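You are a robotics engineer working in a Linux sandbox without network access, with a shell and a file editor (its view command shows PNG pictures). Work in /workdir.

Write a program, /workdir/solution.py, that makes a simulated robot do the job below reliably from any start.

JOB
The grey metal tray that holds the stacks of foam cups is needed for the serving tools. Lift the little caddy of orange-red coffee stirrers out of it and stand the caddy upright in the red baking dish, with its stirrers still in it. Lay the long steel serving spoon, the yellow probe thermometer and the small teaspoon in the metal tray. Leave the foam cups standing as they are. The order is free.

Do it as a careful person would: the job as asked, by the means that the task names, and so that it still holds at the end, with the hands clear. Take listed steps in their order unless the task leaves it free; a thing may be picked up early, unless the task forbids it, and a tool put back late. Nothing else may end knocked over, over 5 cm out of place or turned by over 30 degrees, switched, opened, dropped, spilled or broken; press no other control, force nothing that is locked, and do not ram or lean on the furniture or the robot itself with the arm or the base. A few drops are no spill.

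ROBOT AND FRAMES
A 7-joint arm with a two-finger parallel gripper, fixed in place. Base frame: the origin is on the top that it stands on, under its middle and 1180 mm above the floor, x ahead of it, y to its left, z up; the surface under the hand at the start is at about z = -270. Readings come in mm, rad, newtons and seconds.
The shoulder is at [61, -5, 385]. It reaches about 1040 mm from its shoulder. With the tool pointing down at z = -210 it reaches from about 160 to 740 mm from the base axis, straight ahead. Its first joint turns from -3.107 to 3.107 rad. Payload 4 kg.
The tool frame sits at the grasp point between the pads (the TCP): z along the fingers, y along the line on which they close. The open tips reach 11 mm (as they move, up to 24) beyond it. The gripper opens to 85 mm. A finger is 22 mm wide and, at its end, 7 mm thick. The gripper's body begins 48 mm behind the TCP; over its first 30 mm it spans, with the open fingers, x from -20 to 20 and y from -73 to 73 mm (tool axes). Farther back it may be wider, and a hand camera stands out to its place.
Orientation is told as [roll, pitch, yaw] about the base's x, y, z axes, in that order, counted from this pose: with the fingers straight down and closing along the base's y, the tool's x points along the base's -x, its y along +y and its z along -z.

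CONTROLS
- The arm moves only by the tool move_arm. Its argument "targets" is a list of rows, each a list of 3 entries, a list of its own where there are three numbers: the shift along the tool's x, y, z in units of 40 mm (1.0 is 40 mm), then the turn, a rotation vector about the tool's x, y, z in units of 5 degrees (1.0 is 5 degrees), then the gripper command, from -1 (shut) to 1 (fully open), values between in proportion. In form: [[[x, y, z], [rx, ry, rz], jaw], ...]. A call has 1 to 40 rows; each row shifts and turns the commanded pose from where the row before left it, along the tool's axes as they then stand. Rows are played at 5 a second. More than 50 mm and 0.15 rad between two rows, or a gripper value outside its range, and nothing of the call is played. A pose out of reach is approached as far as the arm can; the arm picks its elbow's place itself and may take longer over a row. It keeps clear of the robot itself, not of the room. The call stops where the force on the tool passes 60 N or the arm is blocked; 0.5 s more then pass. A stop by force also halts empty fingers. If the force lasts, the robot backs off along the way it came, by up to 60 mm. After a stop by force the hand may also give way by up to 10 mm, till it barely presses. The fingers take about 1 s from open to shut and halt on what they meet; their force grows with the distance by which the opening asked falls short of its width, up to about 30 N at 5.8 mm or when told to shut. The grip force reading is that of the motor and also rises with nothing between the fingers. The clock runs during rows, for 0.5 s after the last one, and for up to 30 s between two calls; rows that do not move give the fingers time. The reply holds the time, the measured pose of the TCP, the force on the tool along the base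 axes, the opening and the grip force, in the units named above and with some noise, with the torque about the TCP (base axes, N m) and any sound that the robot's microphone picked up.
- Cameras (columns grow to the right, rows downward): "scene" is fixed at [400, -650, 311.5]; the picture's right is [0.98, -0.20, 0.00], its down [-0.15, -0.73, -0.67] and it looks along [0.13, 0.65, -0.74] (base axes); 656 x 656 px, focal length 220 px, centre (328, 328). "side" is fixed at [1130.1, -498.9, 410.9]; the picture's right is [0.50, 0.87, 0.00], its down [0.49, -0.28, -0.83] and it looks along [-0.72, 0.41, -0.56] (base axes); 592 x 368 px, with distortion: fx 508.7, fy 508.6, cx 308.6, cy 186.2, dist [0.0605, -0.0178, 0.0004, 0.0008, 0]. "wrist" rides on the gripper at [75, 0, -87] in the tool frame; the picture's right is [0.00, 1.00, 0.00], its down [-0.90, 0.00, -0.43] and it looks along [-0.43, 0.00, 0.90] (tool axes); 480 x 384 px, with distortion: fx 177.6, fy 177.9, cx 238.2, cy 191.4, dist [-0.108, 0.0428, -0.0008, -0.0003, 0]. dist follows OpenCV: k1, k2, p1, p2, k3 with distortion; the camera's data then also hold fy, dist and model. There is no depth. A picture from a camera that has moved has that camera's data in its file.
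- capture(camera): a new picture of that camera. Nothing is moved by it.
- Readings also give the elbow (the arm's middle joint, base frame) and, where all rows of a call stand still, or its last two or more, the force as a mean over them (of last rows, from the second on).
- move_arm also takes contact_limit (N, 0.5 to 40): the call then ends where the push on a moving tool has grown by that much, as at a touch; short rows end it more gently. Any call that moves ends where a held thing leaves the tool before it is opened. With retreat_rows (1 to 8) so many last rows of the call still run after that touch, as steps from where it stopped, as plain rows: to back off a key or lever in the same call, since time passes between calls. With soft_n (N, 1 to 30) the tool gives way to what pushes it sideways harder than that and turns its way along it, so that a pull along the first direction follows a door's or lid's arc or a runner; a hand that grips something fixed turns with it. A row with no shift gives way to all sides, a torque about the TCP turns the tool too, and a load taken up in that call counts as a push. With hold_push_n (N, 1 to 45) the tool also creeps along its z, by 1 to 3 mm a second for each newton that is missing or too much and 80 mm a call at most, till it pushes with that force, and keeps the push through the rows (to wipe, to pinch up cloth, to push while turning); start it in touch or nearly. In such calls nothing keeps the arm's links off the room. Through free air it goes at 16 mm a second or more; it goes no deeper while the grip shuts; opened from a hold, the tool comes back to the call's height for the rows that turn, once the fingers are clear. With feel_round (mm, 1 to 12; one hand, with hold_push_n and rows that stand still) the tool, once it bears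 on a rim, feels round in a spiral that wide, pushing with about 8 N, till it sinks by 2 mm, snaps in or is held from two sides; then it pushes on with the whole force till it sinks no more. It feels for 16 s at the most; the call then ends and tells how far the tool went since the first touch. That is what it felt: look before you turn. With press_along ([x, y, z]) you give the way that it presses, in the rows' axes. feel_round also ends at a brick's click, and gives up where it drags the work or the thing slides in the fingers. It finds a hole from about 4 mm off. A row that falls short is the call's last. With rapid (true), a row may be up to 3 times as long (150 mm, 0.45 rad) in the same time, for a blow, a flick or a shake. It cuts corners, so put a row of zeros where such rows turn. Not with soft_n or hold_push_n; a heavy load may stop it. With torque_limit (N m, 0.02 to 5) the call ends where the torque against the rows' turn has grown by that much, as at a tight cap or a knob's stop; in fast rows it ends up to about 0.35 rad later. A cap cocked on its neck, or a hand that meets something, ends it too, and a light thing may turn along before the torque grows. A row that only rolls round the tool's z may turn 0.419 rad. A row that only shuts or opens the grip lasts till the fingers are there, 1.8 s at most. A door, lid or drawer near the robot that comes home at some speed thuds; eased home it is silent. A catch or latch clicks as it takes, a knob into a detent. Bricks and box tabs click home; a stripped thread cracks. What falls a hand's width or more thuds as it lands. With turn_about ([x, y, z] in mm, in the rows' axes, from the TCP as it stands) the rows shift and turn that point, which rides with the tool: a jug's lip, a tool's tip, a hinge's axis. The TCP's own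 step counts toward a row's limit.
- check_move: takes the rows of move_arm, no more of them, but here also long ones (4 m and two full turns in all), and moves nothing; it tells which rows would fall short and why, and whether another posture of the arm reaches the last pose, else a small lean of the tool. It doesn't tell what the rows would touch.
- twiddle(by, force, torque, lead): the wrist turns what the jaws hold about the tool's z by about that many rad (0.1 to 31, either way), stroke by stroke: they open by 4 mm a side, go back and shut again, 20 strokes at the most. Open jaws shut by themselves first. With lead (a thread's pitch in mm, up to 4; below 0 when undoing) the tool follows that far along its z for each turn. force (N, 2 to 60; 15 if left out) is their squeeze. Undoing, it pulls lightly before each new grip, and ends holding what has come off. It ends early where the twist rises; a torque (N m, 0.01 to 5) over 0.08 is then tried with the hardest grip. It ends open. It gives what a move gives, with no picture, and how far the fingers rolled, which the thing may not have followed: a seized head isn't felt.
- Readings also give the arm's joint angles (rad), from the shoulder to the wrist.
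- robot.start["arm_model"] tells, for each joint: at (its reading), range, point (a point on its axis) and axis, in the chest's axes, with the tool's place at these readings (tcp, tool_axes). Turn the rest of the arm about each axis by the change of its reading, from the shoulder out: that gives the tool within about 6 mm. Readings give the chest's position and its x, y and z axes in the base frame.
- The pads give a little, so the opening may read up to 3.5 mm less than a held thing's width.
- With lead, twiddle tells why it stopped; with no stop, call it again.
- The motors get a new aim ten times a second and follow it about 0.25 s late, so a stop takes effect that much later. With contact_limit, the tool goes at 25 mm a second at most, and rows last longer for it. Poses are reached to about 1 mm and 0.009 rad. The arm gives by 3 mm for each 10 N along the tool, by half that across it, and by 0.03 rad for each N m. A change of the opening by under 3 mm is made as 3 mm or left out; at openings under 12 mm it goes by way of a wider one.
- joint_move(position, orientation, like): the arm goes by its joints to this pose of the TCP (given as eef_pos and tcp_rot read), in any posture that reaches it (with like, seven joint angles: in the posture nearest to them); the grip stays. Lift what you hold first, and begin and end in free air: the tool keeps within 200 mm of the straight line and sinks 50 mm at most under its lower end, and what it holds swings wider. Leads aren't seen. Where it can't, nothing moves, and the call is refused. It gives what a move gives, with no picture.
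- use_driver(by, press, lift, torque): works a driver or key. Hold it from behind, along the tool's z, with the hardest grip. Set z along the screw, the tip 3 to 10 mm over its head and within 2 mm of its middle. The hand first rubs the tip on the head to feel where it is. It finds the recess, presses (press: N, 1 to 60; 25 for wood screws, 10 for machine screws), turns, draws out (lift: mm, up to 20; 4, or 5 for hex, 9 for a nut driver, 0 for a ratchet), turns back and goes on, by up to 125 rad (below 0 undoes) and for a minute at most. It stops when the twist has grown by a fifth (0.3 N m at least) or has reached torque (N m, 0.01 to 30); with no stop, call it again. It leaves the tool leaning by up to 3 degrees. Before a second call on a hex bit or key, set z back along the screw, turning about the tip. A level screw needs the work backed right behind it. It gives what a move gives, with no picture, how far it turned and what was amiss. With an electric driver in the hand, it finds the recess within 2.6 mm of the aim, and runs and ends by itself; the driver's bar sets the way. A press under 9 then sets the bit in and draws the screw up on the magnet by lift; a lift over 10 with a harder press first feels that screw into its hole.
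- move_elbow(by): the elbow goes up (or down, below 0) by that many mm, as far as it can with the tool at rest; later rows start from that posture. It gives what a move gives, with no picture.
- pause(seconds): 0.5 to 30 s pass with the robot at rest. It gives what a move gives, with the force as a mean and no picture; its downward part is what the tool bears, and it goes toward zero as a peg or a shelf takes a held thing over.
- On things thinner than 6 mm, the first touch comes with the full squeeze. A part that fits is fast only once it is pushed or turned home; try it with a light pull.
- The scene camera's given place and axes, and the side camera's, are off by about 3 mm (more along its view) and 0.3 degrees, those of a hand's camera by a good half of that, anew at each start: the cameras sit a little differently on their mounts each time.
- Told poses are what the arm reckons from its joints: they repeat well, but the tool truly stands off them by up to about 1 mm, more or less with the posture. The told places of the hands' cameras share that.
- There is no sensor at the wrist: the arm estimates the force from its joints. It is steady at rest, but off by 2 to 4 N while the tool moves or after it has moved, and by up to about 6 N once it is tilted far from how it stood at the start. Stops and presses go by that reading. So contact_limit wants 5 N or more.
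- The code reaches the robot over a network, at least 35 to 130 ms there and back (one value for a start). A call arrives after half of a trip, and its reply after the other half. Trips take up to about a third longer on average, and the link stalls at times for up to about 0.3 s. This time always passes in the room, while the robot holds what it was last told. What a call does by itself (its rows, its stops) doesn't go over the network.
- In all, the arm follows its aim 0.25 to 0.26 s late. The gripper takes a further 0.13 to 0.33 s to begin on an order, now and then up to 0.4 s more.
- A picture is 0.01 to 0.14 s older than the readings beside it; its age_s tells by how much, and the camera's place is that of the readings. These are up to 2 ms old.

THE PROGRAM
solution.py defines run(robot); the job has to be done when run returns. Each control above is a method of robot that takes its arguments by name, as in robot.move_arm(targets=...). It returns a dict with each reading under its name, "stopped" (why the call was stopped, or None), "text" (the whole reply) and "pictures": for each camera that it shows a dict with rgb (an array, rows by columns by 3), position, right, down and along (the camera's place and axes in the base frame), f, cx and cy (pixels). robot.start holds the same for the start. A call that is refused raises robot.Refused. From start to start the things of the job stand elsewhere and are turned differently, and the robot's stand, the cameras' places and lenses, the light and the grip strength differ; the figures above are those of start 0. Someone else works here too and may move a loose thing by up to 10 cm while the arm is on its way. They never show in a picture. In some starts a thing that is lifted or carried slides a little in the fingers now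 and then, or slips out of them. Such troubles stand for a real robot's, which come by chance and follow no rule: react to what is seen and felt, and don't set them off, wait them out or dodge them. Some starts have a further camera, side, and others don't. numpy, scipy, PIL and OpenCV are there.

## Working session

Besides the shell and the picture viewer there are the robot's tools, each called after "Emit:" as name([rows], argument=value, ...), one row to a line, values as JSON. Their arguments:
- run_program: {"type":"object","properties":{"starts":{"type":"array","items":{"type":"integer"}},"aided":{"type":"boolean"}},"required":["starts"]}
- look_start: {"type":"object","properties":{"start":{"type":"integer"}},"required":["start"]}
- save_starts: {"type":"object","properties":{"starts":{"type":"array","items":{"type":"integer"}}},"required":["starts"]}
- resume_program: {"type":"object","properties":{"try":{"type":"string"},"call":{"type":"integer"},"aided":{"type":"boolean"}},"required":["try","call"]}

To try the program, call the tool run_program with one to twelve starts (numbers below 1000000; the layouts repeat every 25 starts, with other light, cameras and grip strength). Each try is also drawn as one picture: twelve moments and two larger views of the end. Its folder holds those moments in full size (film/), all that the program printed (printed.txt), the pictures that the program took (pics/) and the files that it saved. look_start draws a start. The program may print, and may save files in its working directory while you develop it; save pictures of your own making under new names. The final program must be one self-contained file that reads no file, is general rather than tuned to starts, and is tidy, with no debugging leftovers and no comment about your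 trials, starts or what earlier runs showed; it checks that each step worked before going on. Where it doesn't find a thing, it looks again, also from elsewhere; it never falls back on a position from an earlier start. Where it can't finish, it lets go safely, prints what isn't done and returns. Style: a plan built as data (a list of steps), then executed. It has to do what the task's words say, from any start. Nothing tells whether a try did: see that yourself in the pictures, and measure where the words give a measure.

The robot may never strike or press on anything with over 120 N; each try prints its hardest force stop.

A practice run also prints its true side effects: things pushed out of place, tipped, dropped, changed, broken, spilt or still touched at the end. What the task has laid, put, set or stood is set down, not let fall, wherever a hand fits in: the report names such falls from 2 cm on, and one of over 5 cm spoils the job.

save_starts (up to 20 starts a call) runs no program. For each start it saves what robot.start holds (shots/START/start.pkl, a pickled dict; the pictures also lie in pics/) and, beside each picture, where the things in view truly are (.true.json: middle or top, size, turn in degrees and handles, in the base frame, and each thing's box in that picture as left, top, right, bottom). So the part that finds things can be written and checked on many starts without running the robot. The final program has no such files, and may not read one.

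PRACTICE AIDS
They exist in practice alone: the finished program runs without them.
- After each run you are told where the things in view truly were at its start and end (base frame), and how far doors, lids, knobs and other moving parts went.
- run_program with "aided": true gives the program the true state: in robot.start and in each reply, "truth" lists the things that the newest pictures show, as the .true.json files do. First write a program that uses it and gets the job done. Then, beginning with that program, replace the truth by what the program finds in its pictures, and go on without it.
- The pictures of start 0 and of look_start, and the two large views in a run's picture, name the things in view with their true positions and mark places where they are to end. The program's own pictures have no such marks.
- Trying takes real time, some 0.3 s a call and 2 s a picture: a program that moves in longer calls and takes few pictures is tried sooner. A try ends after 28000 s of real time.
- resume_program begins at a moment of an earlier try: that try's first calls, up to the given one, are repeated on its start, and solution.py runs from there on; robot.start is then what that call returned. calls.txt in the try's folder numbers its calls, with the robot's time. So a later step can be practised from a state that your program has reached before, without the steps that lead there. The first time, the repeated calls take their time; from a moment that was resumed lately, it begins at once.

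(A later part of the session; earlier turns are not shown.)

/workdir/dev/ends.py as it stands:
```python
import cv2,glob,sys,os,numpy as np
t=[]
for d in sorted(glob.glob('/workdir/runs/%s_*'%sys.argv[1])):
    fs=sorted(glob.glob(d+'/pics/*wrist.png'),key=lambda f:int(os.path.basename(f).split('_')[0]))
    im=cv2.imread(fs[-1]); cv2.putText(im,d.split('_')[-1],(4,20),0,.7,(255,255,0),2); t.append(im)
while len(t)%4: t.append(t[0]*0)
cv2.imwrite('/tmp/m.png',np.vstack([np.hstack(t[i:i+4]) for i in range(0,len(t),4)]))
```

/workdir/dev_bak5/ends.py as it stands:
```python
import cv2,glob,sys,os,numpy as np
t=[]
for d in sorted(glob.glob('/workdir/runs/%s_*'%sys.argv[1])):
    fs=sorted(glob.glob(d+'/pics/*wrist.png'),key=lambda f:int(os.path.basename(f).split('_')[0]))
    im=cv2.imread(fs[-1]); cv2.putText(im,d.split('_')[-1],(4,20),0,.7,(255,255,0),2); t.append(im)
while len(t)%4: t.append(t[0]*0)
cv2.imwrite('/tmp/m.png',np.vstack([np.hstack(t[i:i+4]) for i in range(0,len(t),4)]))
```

View /tmp/m.png

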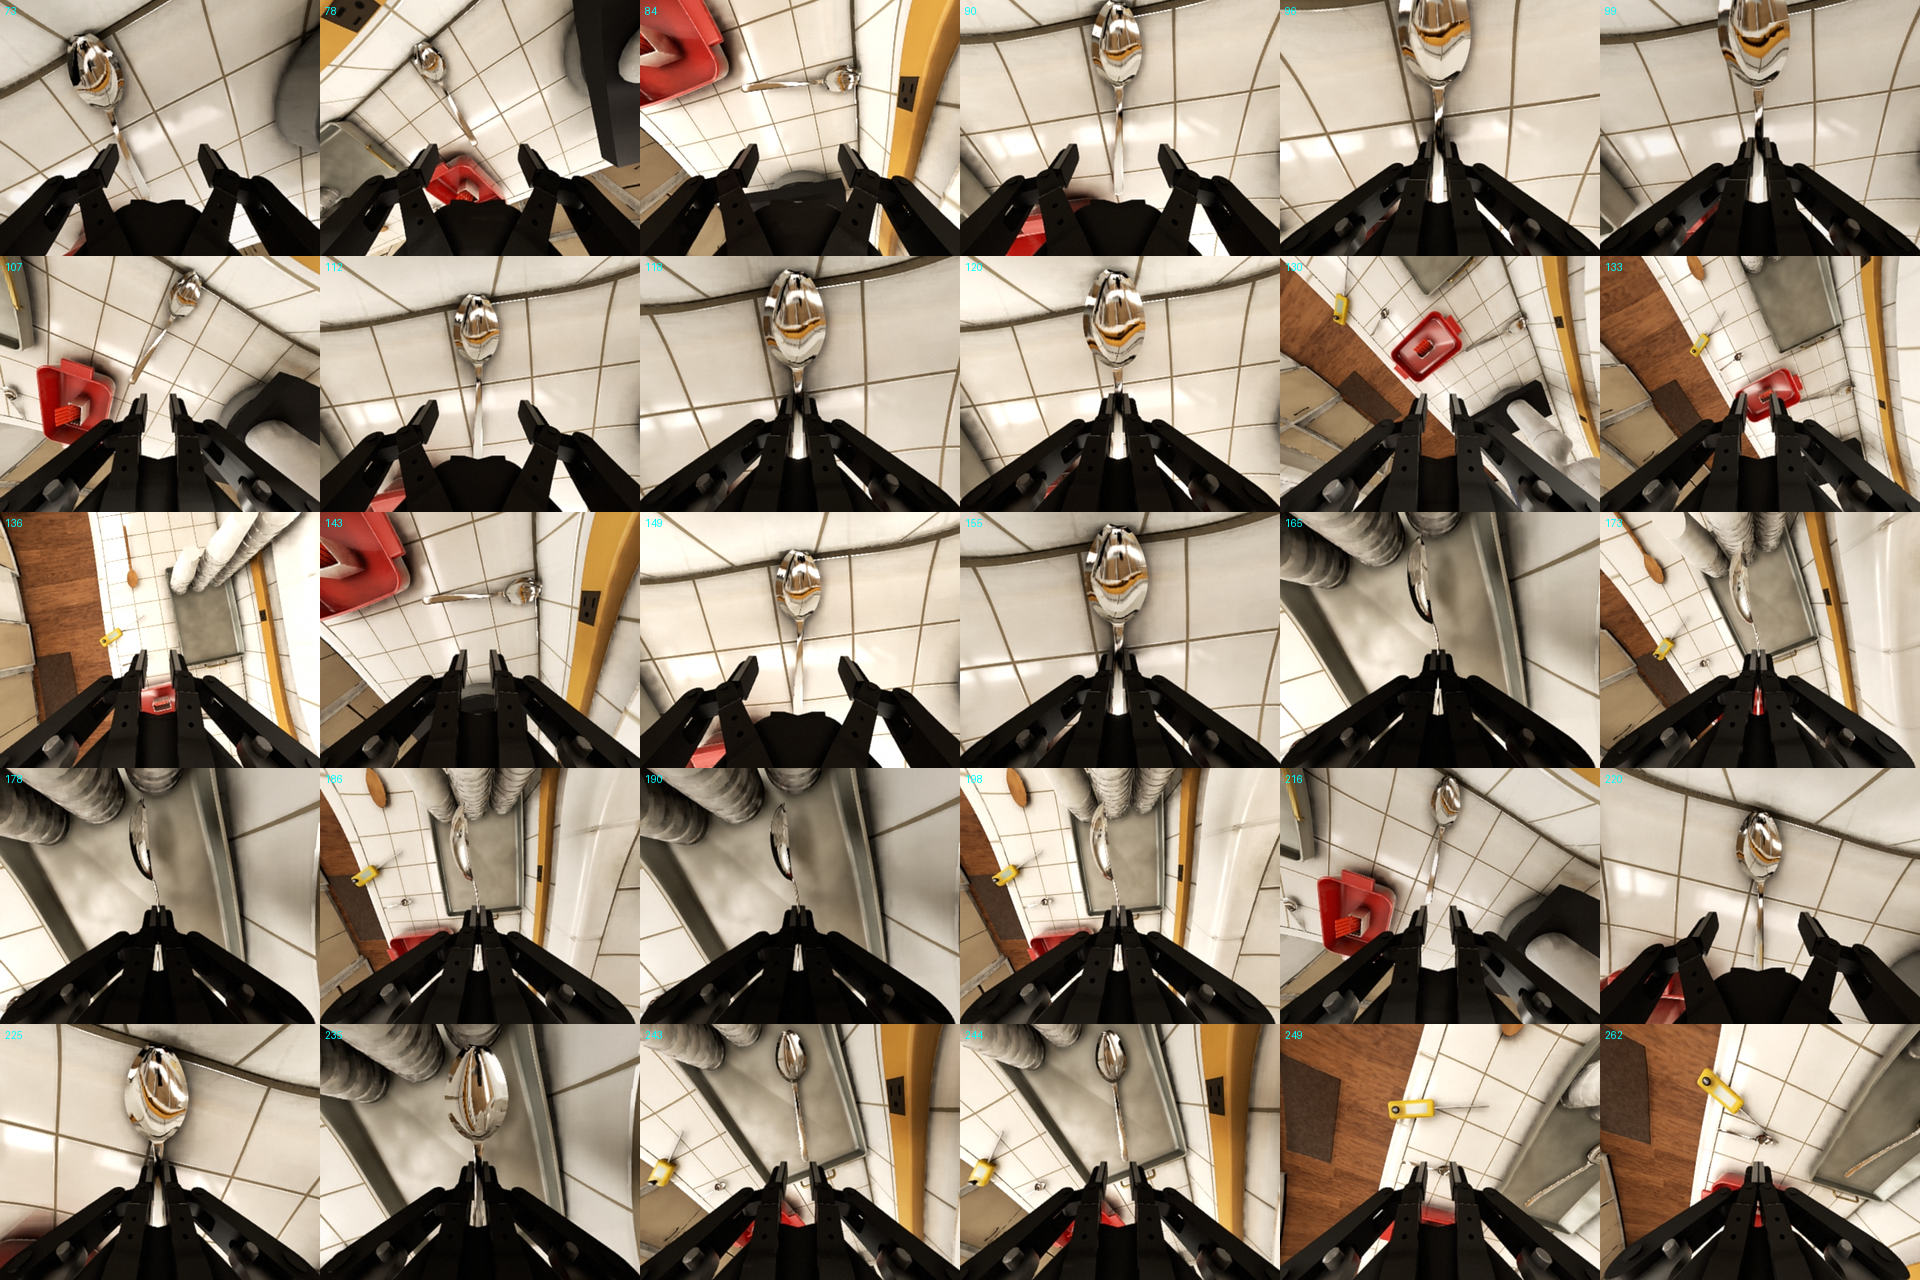

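```bash
cd /workdir && cmp solution.py final_v5.py && cmp solution.py dev/sol.py && echo same && wc -l solution.py && rm -f /tmp/m.png && python3 dev/ends.py 047 && ls -la /tmp/m.png
```

```text
same
1510 solution.py
-rw-r--r-- 1 agent agent 3627548 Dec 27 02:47 /tmp/m.png
```

```bash
cd /workdir && sed -n 1,420p solution.py
```

```text
"""Move the stirrer caddy from the cup tray into the baking dish and lay three utensils in the tray.

Lengths are in mm and angles in rad. A place is (x, y, yaw) on the counter, in the base frame.
A pose is (x, y, z, heading, lean, roll) of the TCP: heading is the way that the hand's camera side
faces, lean tips the fingers toward that side, and roll tips them along the line on which they close.
"""
import itertools
from collections import Counter
from dataclasses import dataclass
from functools import lru_cache

import cv2
import numpy as np
from scipy.ndimage import distance_transform_edt, gaussian_filter1d
from scipy.spatial.transform import Rotation

UP = np.array([0., 0., 1., 0., 0., 0.])


class Trouble(Exception):
    """A step did not go as planned."""


class NoWay(Trouble):
    """The hand has no clear way to a pose."""


class NotFound(Trouble):
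    """A thing shows nowhere on the counter."""


# ---------------------------------------------------------------- geometry

def wrap(angle):
    return (angle + np.pi) % (2 * np.pi) - np.pi


def ramp(value, low, high):
    return np.clip((value - low) / (high - low), 0, 1)


def unit(angle):
    return np.stack([np.cos(angle), np.sin(angle)], -1)


def combos(*ranges):
    return np.array(list(itertools.product(*ranges)), float)


def turned(xy, angle):
    c, s = np.cos(angle), np.sin(angle)
    return np.stack([c * xy[..., 0] - s * xy[..., 1], s * xy[..., 0] + c * xy[..., 1]], -1)


def placed(place, points, level=0.):
    """Rows (x, y, z, ...) given in a thing's frame, as they lie with the thing at one or many places."""
    place = np.asarray(place, float)[..., None, :]
    out = np.array(np.broadcast_to(points, place.shape[:-2] + points.shape))
    out[..., :2] = turned(points[:, :2], place[..., 2]) + place[..., :2]
    out[..., 2] += level
    return out


def compose(place, inner):
    """The place of something that stands at `inner` in the frame of `place`."""
    place, inner = np.asarray(place, float), np.asarray(inner, float)
    xy = place[..., :2] + turned(inner[..., :2], place[..., 2])
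    return np.concatenate([xy, place[..., 2:] + inner[..., 2:]], -1)


def relative(place, xy):
    return turned(xy - place[:2], -place[2])


def tool_axes(pose):
    return Rotation.from_euler("ZYX", pose[..., 3:] * [1, -1, 1]).as_matrix() * [1, -1, -1]


def beads(start, end, radius):
    """Balls (x, y, z, radius) that fill a rod."""
    count = int(np.ceil(np.linalg.norm(np.subtract(end, start)) / (1.2 * radius))) + 1
    return np.column_stack([np.linspace(start, end, count), np.full(count, float(radius))])


def block(x, y, half_x, half_y, top, bottom=-50., corner=0., margin=3., yaw=0.):
    """An upright obstacle with rounded corners, and the margin to keep from it."""
    return np.array([[x, y, yaw, half_x, half_y, corner, bottom, top, margin]], float)


def walls(half_x, half_y, thick, top):
    return np.vstack([block(s * (half_x - thick / 2), 0, thick / 2, half_y, top, margin=1) for s in (-1, 1)]
                     + [block(0, s * (half_y - thick / 2), half_x, thick / 2, top, margin=1) for s in (-1, 1)])


def blocks_at(place, blocks):
    return np.column_stack([compose(place, blocks[:, :3]), blocks[:, 3:]])


def gap(balls, blocks, level):
    """The least room, beyond the margins, between each set of balls and the blocks."""
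    x, y, z, radius = np.moveaxis(balls.astype(np.float32), -1, 0)
    least = np.full(x.shape, 1e4, np.float32)
    for bx, by, yaw, half_x, half_y, corner, bottom, top, margin in blocks.astype(np.float32):
        c, s = np.cos(yaw), np.sin(yaw)
        u = np.abs(c * (x - bx) + s * (y - by)) - (half_x - corner)
        v = np.abs(c * (y - by) - s * (x - bx)) - (half_y - corner)
        flat = np.hypot(np.maximum(u, 0), np.maximum(v, 0)) + np.minimum(np.maximum(u, v), 0) - corner
        high = np.maximum(z - np.float32(level + top), np.float32(level + bottom) - z)
        room = np.hypot(np.maximum(flat, 0), np.maximum(high, 0)) + np.minimum(np.maximum(flat, high), 0)
        least = np.minimum(least, room - margin)
    return (least - radius).min(-1)


# ---------------------------------------------------------------- the hand

FULL_OPEN = 85.
CAMERA_AT = np.array([75., 0., -87.])


def tip_reach(opening):
    """How far the fingertips reach beyond the TCP; they swing forward as they shut."""
    return np.sqrt(57.15 ** 2 - (opening / 2 - 5) ** 2) - 32.3


@lru_cache(maxsize=None)
def hand_balls(opening):
    tip, half = tip_reach(opening), opening / 2
    parts = [beads((0, -12, -76), (0, 12, -76), 31), beads((0, 0, -110), (0, 0, -310), 42),
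             beads((45, 0, -110), (76, 0, -99), 29), beads((60, -24, -149), (60, 24, -149), 27),
             beads((-38, 0, -95), (-38, 0, -112), 26)]
    for side in (-1, 1):
        knuckle = (0, side * (half + 14), tip - 54)
        parts += [beads((x, side * (half + 3.5), tip - 4), (x, side * (half + 5), tip - 36), 5) for x in (-6.5, 6.5)]
        parts += [beads((0, side * (half + 9), tip - 42), knuckle, 13), beads(knuckle, (0, side * 54, -84), 17),
                  beads((0, side * (half + 3), tip - 54), (0, side * 20, -72), 18)]
    return np.vstack(parts)


def carried(poses, balls):
    """Balls given in the tool's frame, as they lie at each of the poses."""
    centres = poses[:, None, :3] + balls[:, :3] @ tool_axes(poses).transpose(0, 2, 1)
    return np.concatenate([centres, np.broadcast_to(balls[:, 3:], centres.shape[:2] + (1,))], -1)


# ---------------------------------------------------------------- the things

def outline(points, depth=10., side=0, hole=False, closed=True, spacing=6.):
    """Probes (x, y, z, outward x, outward y, depth, side) along a counter-clockwise line.

    depth is how far the thing's colour goes on inside the line. With side 1 a probe counts only where
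    the wall under it faces the camera, with -1 only where it does not.
    """
    points = np.column_stack([points, np.broadcast_to(depth, len(points))]).astype(float)
    if closed:
        points = np.vstack([points, points[:1]])
    run = np.r_[0, np.cumsum(np.linalg.norm(np.diff(points[:, :2], axis=0), axis=1))]
    knots = np.linspace(0, run[-1], max(2, round(run[-1] / spacing)) + 1)
    line = np.column_stack([np.interp(knots, run, column) for column in points.T])
    middle, step = (line[1:] + line[:-1]) / 2, np.diff(line[:, :2], axis=0)
    outward = step[:, ::-1] * [1, -1] / np.linalg.norm(step, axis=1)[:, None] * (-1 if hole else 1)
    return np.column_stack([middle[:, :3], outward, middle[:, 3], np.full(len(middle), side)])


def rounded(half_x, half_y, corner, z, x=0., y=0.):
    quarters = [(1, 1), (-1, 1), (-1, -1), (1, -1)]
    ring = np.vstack([np.multiply(sign, (half_x - corner, half_y - corner))
                      + corner * unit((k + np.linspace(0, 1, 5)) * np.pi / 2) for k, sign in enumerate(quarters)])
    return np.column_stack([ring + (x, y), np.full(len(ring), z)])


def split(probes, key):
    return [probes[key(probes) == value] for value in np.unique(key(probes))]


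def spoon_marks(kind, profile, neck, spacing):
    """The marks of a spoon's handle and bowl, from rows of (x, half width, height), widened by their blur."""
    profile = np.array(profile, float)
    ring = np.vstack([profile * [1, -1, 1], profile[::-1]])
    probes = outline(ring, depth=np.minimum(np.abs(ring[:, 1]), 3 + 0.12 * np.abs(ring[:, 1])), spacing=spacing)
    probes[:, :2] += 3 * probes[:, 3:5]
    probes[:, 5] += 3
    return tuple((kind, part) for part in split(probes, lambda p: 2 * (p[:, 0] > neck) + (p[:, 1] > 0)))


@dataclass(frozen=True)
class Grip:
    """Where a thing may be taken, in its own frame."""
    at: tuple          # choices of the spot along its x, the best first
    across: float      # the heading of the hand; half a turn more will also do
    width: float
    opening: float
    tips: float        # height of the fingertips over the thing's foot
    lean: float
    roll: float


@dataclass(frozen=True, eq=False)
class Thing:
    name: str
    marks: tuple       # the parts that show it: a kind of shade, and probes along its border
    blur: float        # how coarsely it may be looked for
    faint: float       # the least score of a glimpse of it
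    sure: float        # the least score of a full sight of it
    blocks: np.ndarray
    balls: np.ndarray = None
    grips: tuple = ()
    sag: float = 6.    # how far it may slide down in the fingers
    floor: tuple = None  # of a container: half length, half width and height
    rim: float = None

    @property
    def radius(self):
        return max(np.hypot(probes[:, 0], probes[:, 1]).max() for _, probes in self.marks)

    @property
    def height(self):
        """The mean height of its marks."""
        return np.mean([probes[:, 2].mean() for _, probes in self.marks])

    def apart(self, places, other):
        """How far the thing has to move between two places."""
        step = places - other
        return np.hypot(step[..., 0], step[..., 1]) + np.abs(wrap(step[..., 2])) * self.radius / 2


CUP_STACKS = [(-84, -145, 357), (1, -135, 291), (86, -135, 209)]

TRAY = Thing(
    "metal tray",
    tuple(("grey", probes) for probes in split(outline(rounded(135, 210, 14, 28), depth=7, side=-1, spacing=10),
                                               lambda probes: np.abs(probes[:, 3]) > 0.7)),
    blur=12, faint=0.05, sure=0.16, floor=(120, 195, 3), rim=30,
    blocks=np.vstack([walls(135, 210, 12, 30), block(0, 220, 52, 12, 51), block(0, -220, 52, 12, 51)]
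                     + [block(x, y, 40, 40, top, corner=40, margin=10) for x, y, top in CUP_STACKS]))

DISH = Thing(
    "baking dish",
    (("red", np.vstack([outline(rounded(125, 85, 30, 59), side=-1, spacing=10),
                        outline(rounded(114, 74, 24, 3), side=1, spacing=10)])),),
    blur=12, faint=0.075, sure=0.3, floor=(100, 62, 5), rim=58,
    blocks=np.vstack([walls(125, 85, 14, 58), block(137, 0, 13, 33, 56, 42), block(-137, 0, 13, 33, 56, 42)]))

CADDY = Thing(
    "stirrer caddy",
    (("orange", outline([(-29, -14, 46), (-29, -31, 72), (29, -31, 72), (29, -14, 46)], depth=4,
                        closed=False, spacing=4)),
     ("steel", np.vstack([outline([(33, -16, 45), (33, 16, 45), (-33, 16, 45), (-33, -16, 45)], depth=1.2,
                                  closed=False, hole=True, spacing=4),
                          outline([(35, -18, 45), (35, 18, 45), (-35, 18, 45), (-35, -18, 45)], depth=1.2,
                                  closed=False, side=-1, spacing=4)]))),
    blur=5, faint=0.035, sure=0.27, sag=24,
    blocks=np.vstack([block(0, 0, 35, 18, 46), block(0, -23, 30, 10, 74, margin=0)]),
    balls=np.vstack([beads((-26, y, z), (26, y, z), 11) for y, z in [(-9, 11), (9, 11), (9, 36), (-9, 36), (-24, 62)]]),
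    grips=(Grip((0,), np.pi / 2, 70, FULL_OPEN, 14, 0.6, 0), Grip((0,), np.pi / 2, 70, FULL_OPEN, 22, 0.6, 0),
           Grip((0,), np.pi / 2, 70, FULL_OPEN, 25, 0.9, 0), Grip((0,), 0, 36, FULL_OPEN, 25, 0.6, 0)))

SERVING_SPOON = Thing(
    "serving spoon",
    spoon_marks("busy", [(-134, 4, 3), (-128, 8, 3), (-80, 7.5, 5), (0, 5.5, 14), (50, 5, 20), (58, 14, 20),
                         (70, 24, 20), (88, 28.5, 19), (106, 26, 18), (122, 17, 17), (134, 3, 16)], 52, 6),
    blur=7, faint=0.055, sure=0.35,
    blocks=np.vstack([block(-41, 0, 93, 8, 21), block(93, 0, 41, 29, 22, corner=24)]),
    balls=np.vstack([beads((-127, 0, 7), (50, 0, 14), 8), beads((64, 0, 12), (123, 0, 12), 12)]
                    + [beads((78, y, 12), (106, y, 12), 12) for y in (-16, 16)]),
    grips=(Grip((15, -10, -35), 0, 11, 38, 1, 0.9, 0.26), Grip((15, 30, -20, -60), 0, 11, 28, 1, 0.9, 0.26)))

THERMOMETER = Thing(
    "probe thermometer",
    (("yellow", np.vstack([outline(rounded(50, 19, 6, 19, 60), depth=5, side=-1, spacing=5),
                           outline(rounded(50, 19, 6, 1, 60), depth=5, side=1, spacing=5)])),
     ("yellow", np.vstack([outline(rounded(22.5, 10, 1, 20, 50.5), depth=4, hole=True, spacing=5),
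                           outline(rounded(8, 8, 8, 26, 90), depth=4, hole=True, spacing=3)]))),
    blur=6, faint=0.085, sure=0.45,
    blocks=np.vstack([block(60, 0, 50, 19, 20), block(90, 0, 9, 9, 33, corner=9, margin=6), block(-50, 0, 60, 2, 12)]),
    balls=np.vstack([beads((-106, 0, 10), (10, 0, 10), 5), beads((90, 0, 24), (90, 0, 24), 9)]
                    + [beads((19, y, 10), (101, y, 10), 10) for y in (-10, 10)]),
    grips=(Grip((48, 30), 0, 38, 62, 1.5, 0.9, 0.2), Grip((48, 66, 26, 84), 0, 38, 54, 1.5, 0.9, 0.2)))

TEASPOON = Thing(
    "teaspoon",
    spoon_marks("busy", [(-70, 2.5, 2), (-66, 4.5, 2), (-40, 4.2, 3), (0, 3.2, 9), (21, 2.8, 13), (26, 7, 13),
                         (33, 12.5, 13), (44, 14.5, 12), (55, 13, 11), (64, 8, 11), (70, 2, 10)], 22, 3.5),
    blur=5, faint=0.035, sure=0.45,
    blocks=np.vstack([block(-24, 0, 46, 5, 14), block(46, 0, 24, 15, 14, corner=12)]),
    balls=np.vstack([beads((-66, 0, 5), (22, 0, 9), 5), beads((36, 0, 12), (58, 0, 12), 13)]),
    grips=(Grip((0, -12), 0, 6.4, 30, 1, 0.9, 0.22), Grip((0, -20, -40), 0, 6.4, 22, 1, 0.9, 0.22)))

WOODEN_SPOON = Thing(
    "wooden spoon",
    spoon_marks("brown", [(-149, 5, 7), (66, 5.5, 7), (76, 14, 7), (92, 20, 7), (109, 22, 7), (126, 20, 7),
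                          (141, 13, 7), (149, 3, 7)], 68, 8),
    blur=8, faint=0.2, sure=0.4,
    blocks=np.vstack([block(-40, 0, 109, 6, 14), block(109, 0, 40, 22, 14, corner=20)]))

STEEL_SPOONS = (SERVING_SPOON, TEASPOON)
UTENSILS = (SERVING_SPOON, THERMOMETER, TEASPOON)
LOOSE_THINGS = (CADDY, THERMOMETER, WOODEN_SPOON, SERVING_SPOON, TEASPOON)

TILE = 108
COUNTER_DEPTH = 583.   # from the joint at the foot of the bar's wall to the front edge
STRIP_HEIGHT = 160.    # of the wooden strip on that wall
BAR = np.vstack([block(-192, 0, 200, 4000, 272, margin=6), block(-180, 0, 200, 4000, 272, 140),
                 block(-202, 0, 200, 4000, 475, margin=6)])
STAND = np.vstack([block(14, 45, 108, 176, 102, 45), block(0, 0, 115, 115, 50, corner=115),
                   block(-45, 170, 42, 42, 1200, corner=42), block(60, 0, 50, 50, 330, corner=50)])


# ---------------------------------------------------------------- pictures

class View:
    """A picture, balanced to the white of the tiles, with its camera."""

    def __init__(self, picture, hiding=None):
        self.place = np.array(picture["position"], float)
        self.axes = np.array([picture[key] for key in ("right", "down", "along")], float)
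        self.lens = np.array([[picture["f"], 0, picture["cx"]], [0, picture.get("fy", picture["f"]), picture["cy"]],
                              [0, 0, 1]], float)
        self.dist = np.array(picture.get("dist", np.zeros(5)), float)
        rgb = np.asarray(picture["rgb"], np.float32)
        self.free = np.ones(rgb.shape[:2], np.float32) if hiding is None else self.not_hidden(rgb.shape, hiding)
        pixels = rgb[self.free > 0]
        whiteness = pixels.min(1)
        low, high = np.percentile(whiteness, [70, 92])
        self.rgb = rgb / np.maximum(np.median(pixels[(whiteness >= low) & (whiteness <= high)], 0), 1)

    def not_hidden(self, shape, balls):
        pixels = np.stack(np.meshgrid(np.arange(1., shape[1], 3), np.arange(1., shape[0], 3)), -1)
        flat = cv2.undistortPoints(pixels.reshape(-1, 1, 2), self.lens, self.dist).reshape(-1, 2)
        rays = np.column_stack([flat, np.ones(len(flat))])
        rays /= np.linalg.norm(rays, axis=1)[:, None]
        centres = (balls[:, :3] - self.place) @ self.axes.T
        tangent = (centres ** 2).sum(1) - (balls[:, 3] + 2) ** 2
        apart = tangent > 30 ** 2
        hidden = (rays @ centres[apart].T > np.sqrt(tangent[apart])).any(1).reshape(pixels.shape[:2])
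        return 1 - cv2.resize(hidden.astype(np.float32), shape[1::-1], interpolation=cv2.INTER_NEAREST)

    def sample(self, points):
        """The colours seen at a 2-D array of points, and which of the points are in view."""
        seen = ((points - self.place) @ self.axes.T).astype(np.float32)
        depth = np.maximum(seen[..., 2], 1e-3)
        x, y = np.clip(seen[..., 0] / depth, -3, 3), np.clip(seen[..., 1] / depth, -3, 3)
        r2 = x * x + y * y
        k1, k2, p1, p2, k3 = self.dist
        scale = 1 + r2 * (k1 + r2 * (k2 + r2 * k3))
        u = (x * scale + 2 * p1 * x * y + p2 * (r2 + 2 * x * x)) * self.lens[0, 0] + self.lens[0, 2]
        v = (y * scale + p1 * (r2 + 2 * y * y) + 2 * p2 * x * y) * self.lens[1, 1] + self.lens[1, 2]
        u, v = np.where((r2 < 4.6) & (depth > 1), u, -9).astype(np.float32), v.astype(np.float32)
        return (cv2.remap(self.rgb, u, v, cv2.INTER_LINEAR, borderMode=cv2.BORDER_REPLICATE),
                cv2.remap(self.free, u, v, cv2.INTER_LINEAR) > 0.99)


class Patch:
    """A level rectangle onto which pictures are laid, as if seen from straight above."""

    def __init__(self, place, half, cell, z):
        self.place, self.cell, self.z = np.array(place, float), cell, z
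        self.middle = np.round(np.broadcast_to(half, 2) / cell).astype(int)
        spots = np.stack(np.meshgrid(*[np.arange(-n, n + 1) * cell for n in self.middle]), -1)
        self.points = np.dstack([turned(spots, place[2]) + place[:2], np.full(spots.shape[:2], z)])

    def cells(self, points, eye=None):
        """Where points fall on the patch, seen from above or from an eye."""
        xy = points[..., :2]
        if eye is not None:
            xy = eye[:2] + (xy - eye[:2]) / np.maximum((eye[2] - points[..., 2:3]) / (eye[2] - self.z), 0.15)
        return (relative(self.place, xy) / self.cell + self.middle).astype(np.float32)

    def covered(self, blocks, level, eye=None):
        """The cells that the blocks cover or hide from the eye."""
        mask = np.zeros(self.points.shape[:2], np.uint8)
        for x, y, yaw, half_x, half_y, corner, bottom, top, _ in blocks:
            ring = np.vstack([rounded(half_x, half_y, corner, z) for z in (max(bottom, 0), top)])
            corners = self.cells(placed((x, y, yaw), ring, level), eye)
            cv2.fillConvexPoly(mask, cv2.convexHull(corners.astype(np.int32)), 1)
        return mask > 0


def shade(kind, rgb):
    """How well the colours on a patch fit a kind of surface, from 0 to 1."""
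    red, green, blue = np.moveaxis(rgb, -1, 0)
    bright = rgb.max(-1) + 0.04
    if kind == "red":
        return ramp((red - green - np.abs(green - blue)) / bright, 0.2, 0.42)
    if kind == "orange":
        return ramp(red - 1.2 * green, 0.05, 0.7)
    if kind == "yellow":
        return ramp((green - blue - np.abs(red - green)) / bright, 0.15, 0.38)
    if kind == "brown":
        warm = ramp((red - blue) / bright, 0.2, 0.38) * ramp((green - blue) / bright, 0.04, 0.1)
        return warm * (1 - shade("yellow", rgb))
    if kind == "grey":
        return ramp(-np.log(bright), -0.2, 1.3) * ramp(red - blue, 0.2, 0.12)
    return ramp(rgb.min(-1), 0.25, 0.95)


def busyness(rgb, seen, cell, counts=1.):
    """How much fine contrast a patch has, from 0 to 1; counts tells where that along x and along y counts."""
    smooth = cv2.GaussianBlur(np.log(rgb + 0.15), (0, 0), 1 / cell)
    slopes = np.dstack([np.abs(cv2.Scharr(smooth, -1, *order)).max(-1) for order in ((1, 0), (0, 1))]) / (32 * cell)
    slope = cv2.dilate(np.linalg.norm(slopes * counts, axis=-1), disc(1.6, cell))
    return ramp(slope - 1.3 * np.median(slope[seen]), 0, 0.08)


def tall(blocks):
    return blocks[blocks[:, 7] > 100]


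def disc(radius, cell):
    return cv2.getStructuringElement(cv2.MORPH_ELLIPSE, (2 * max(round(radius / cell), 1) + 1,) * 2)


def agreed(parts):
    """One score from those of a thing's parts: it is high only where all of them are."""
    return np.prod([np.maximum(part, 0) + 0.1 for part in parts], 0) ** (1 / len(parts)) - 0.1


def merged(layers):
    """The weighted mean of (values, weights) layers, and the sum of the weights."""
    weight = sum(weights for _, weights in layers)
    return sum(values * weights for values, weights in layers) / (weight + 1e-6), weight
```

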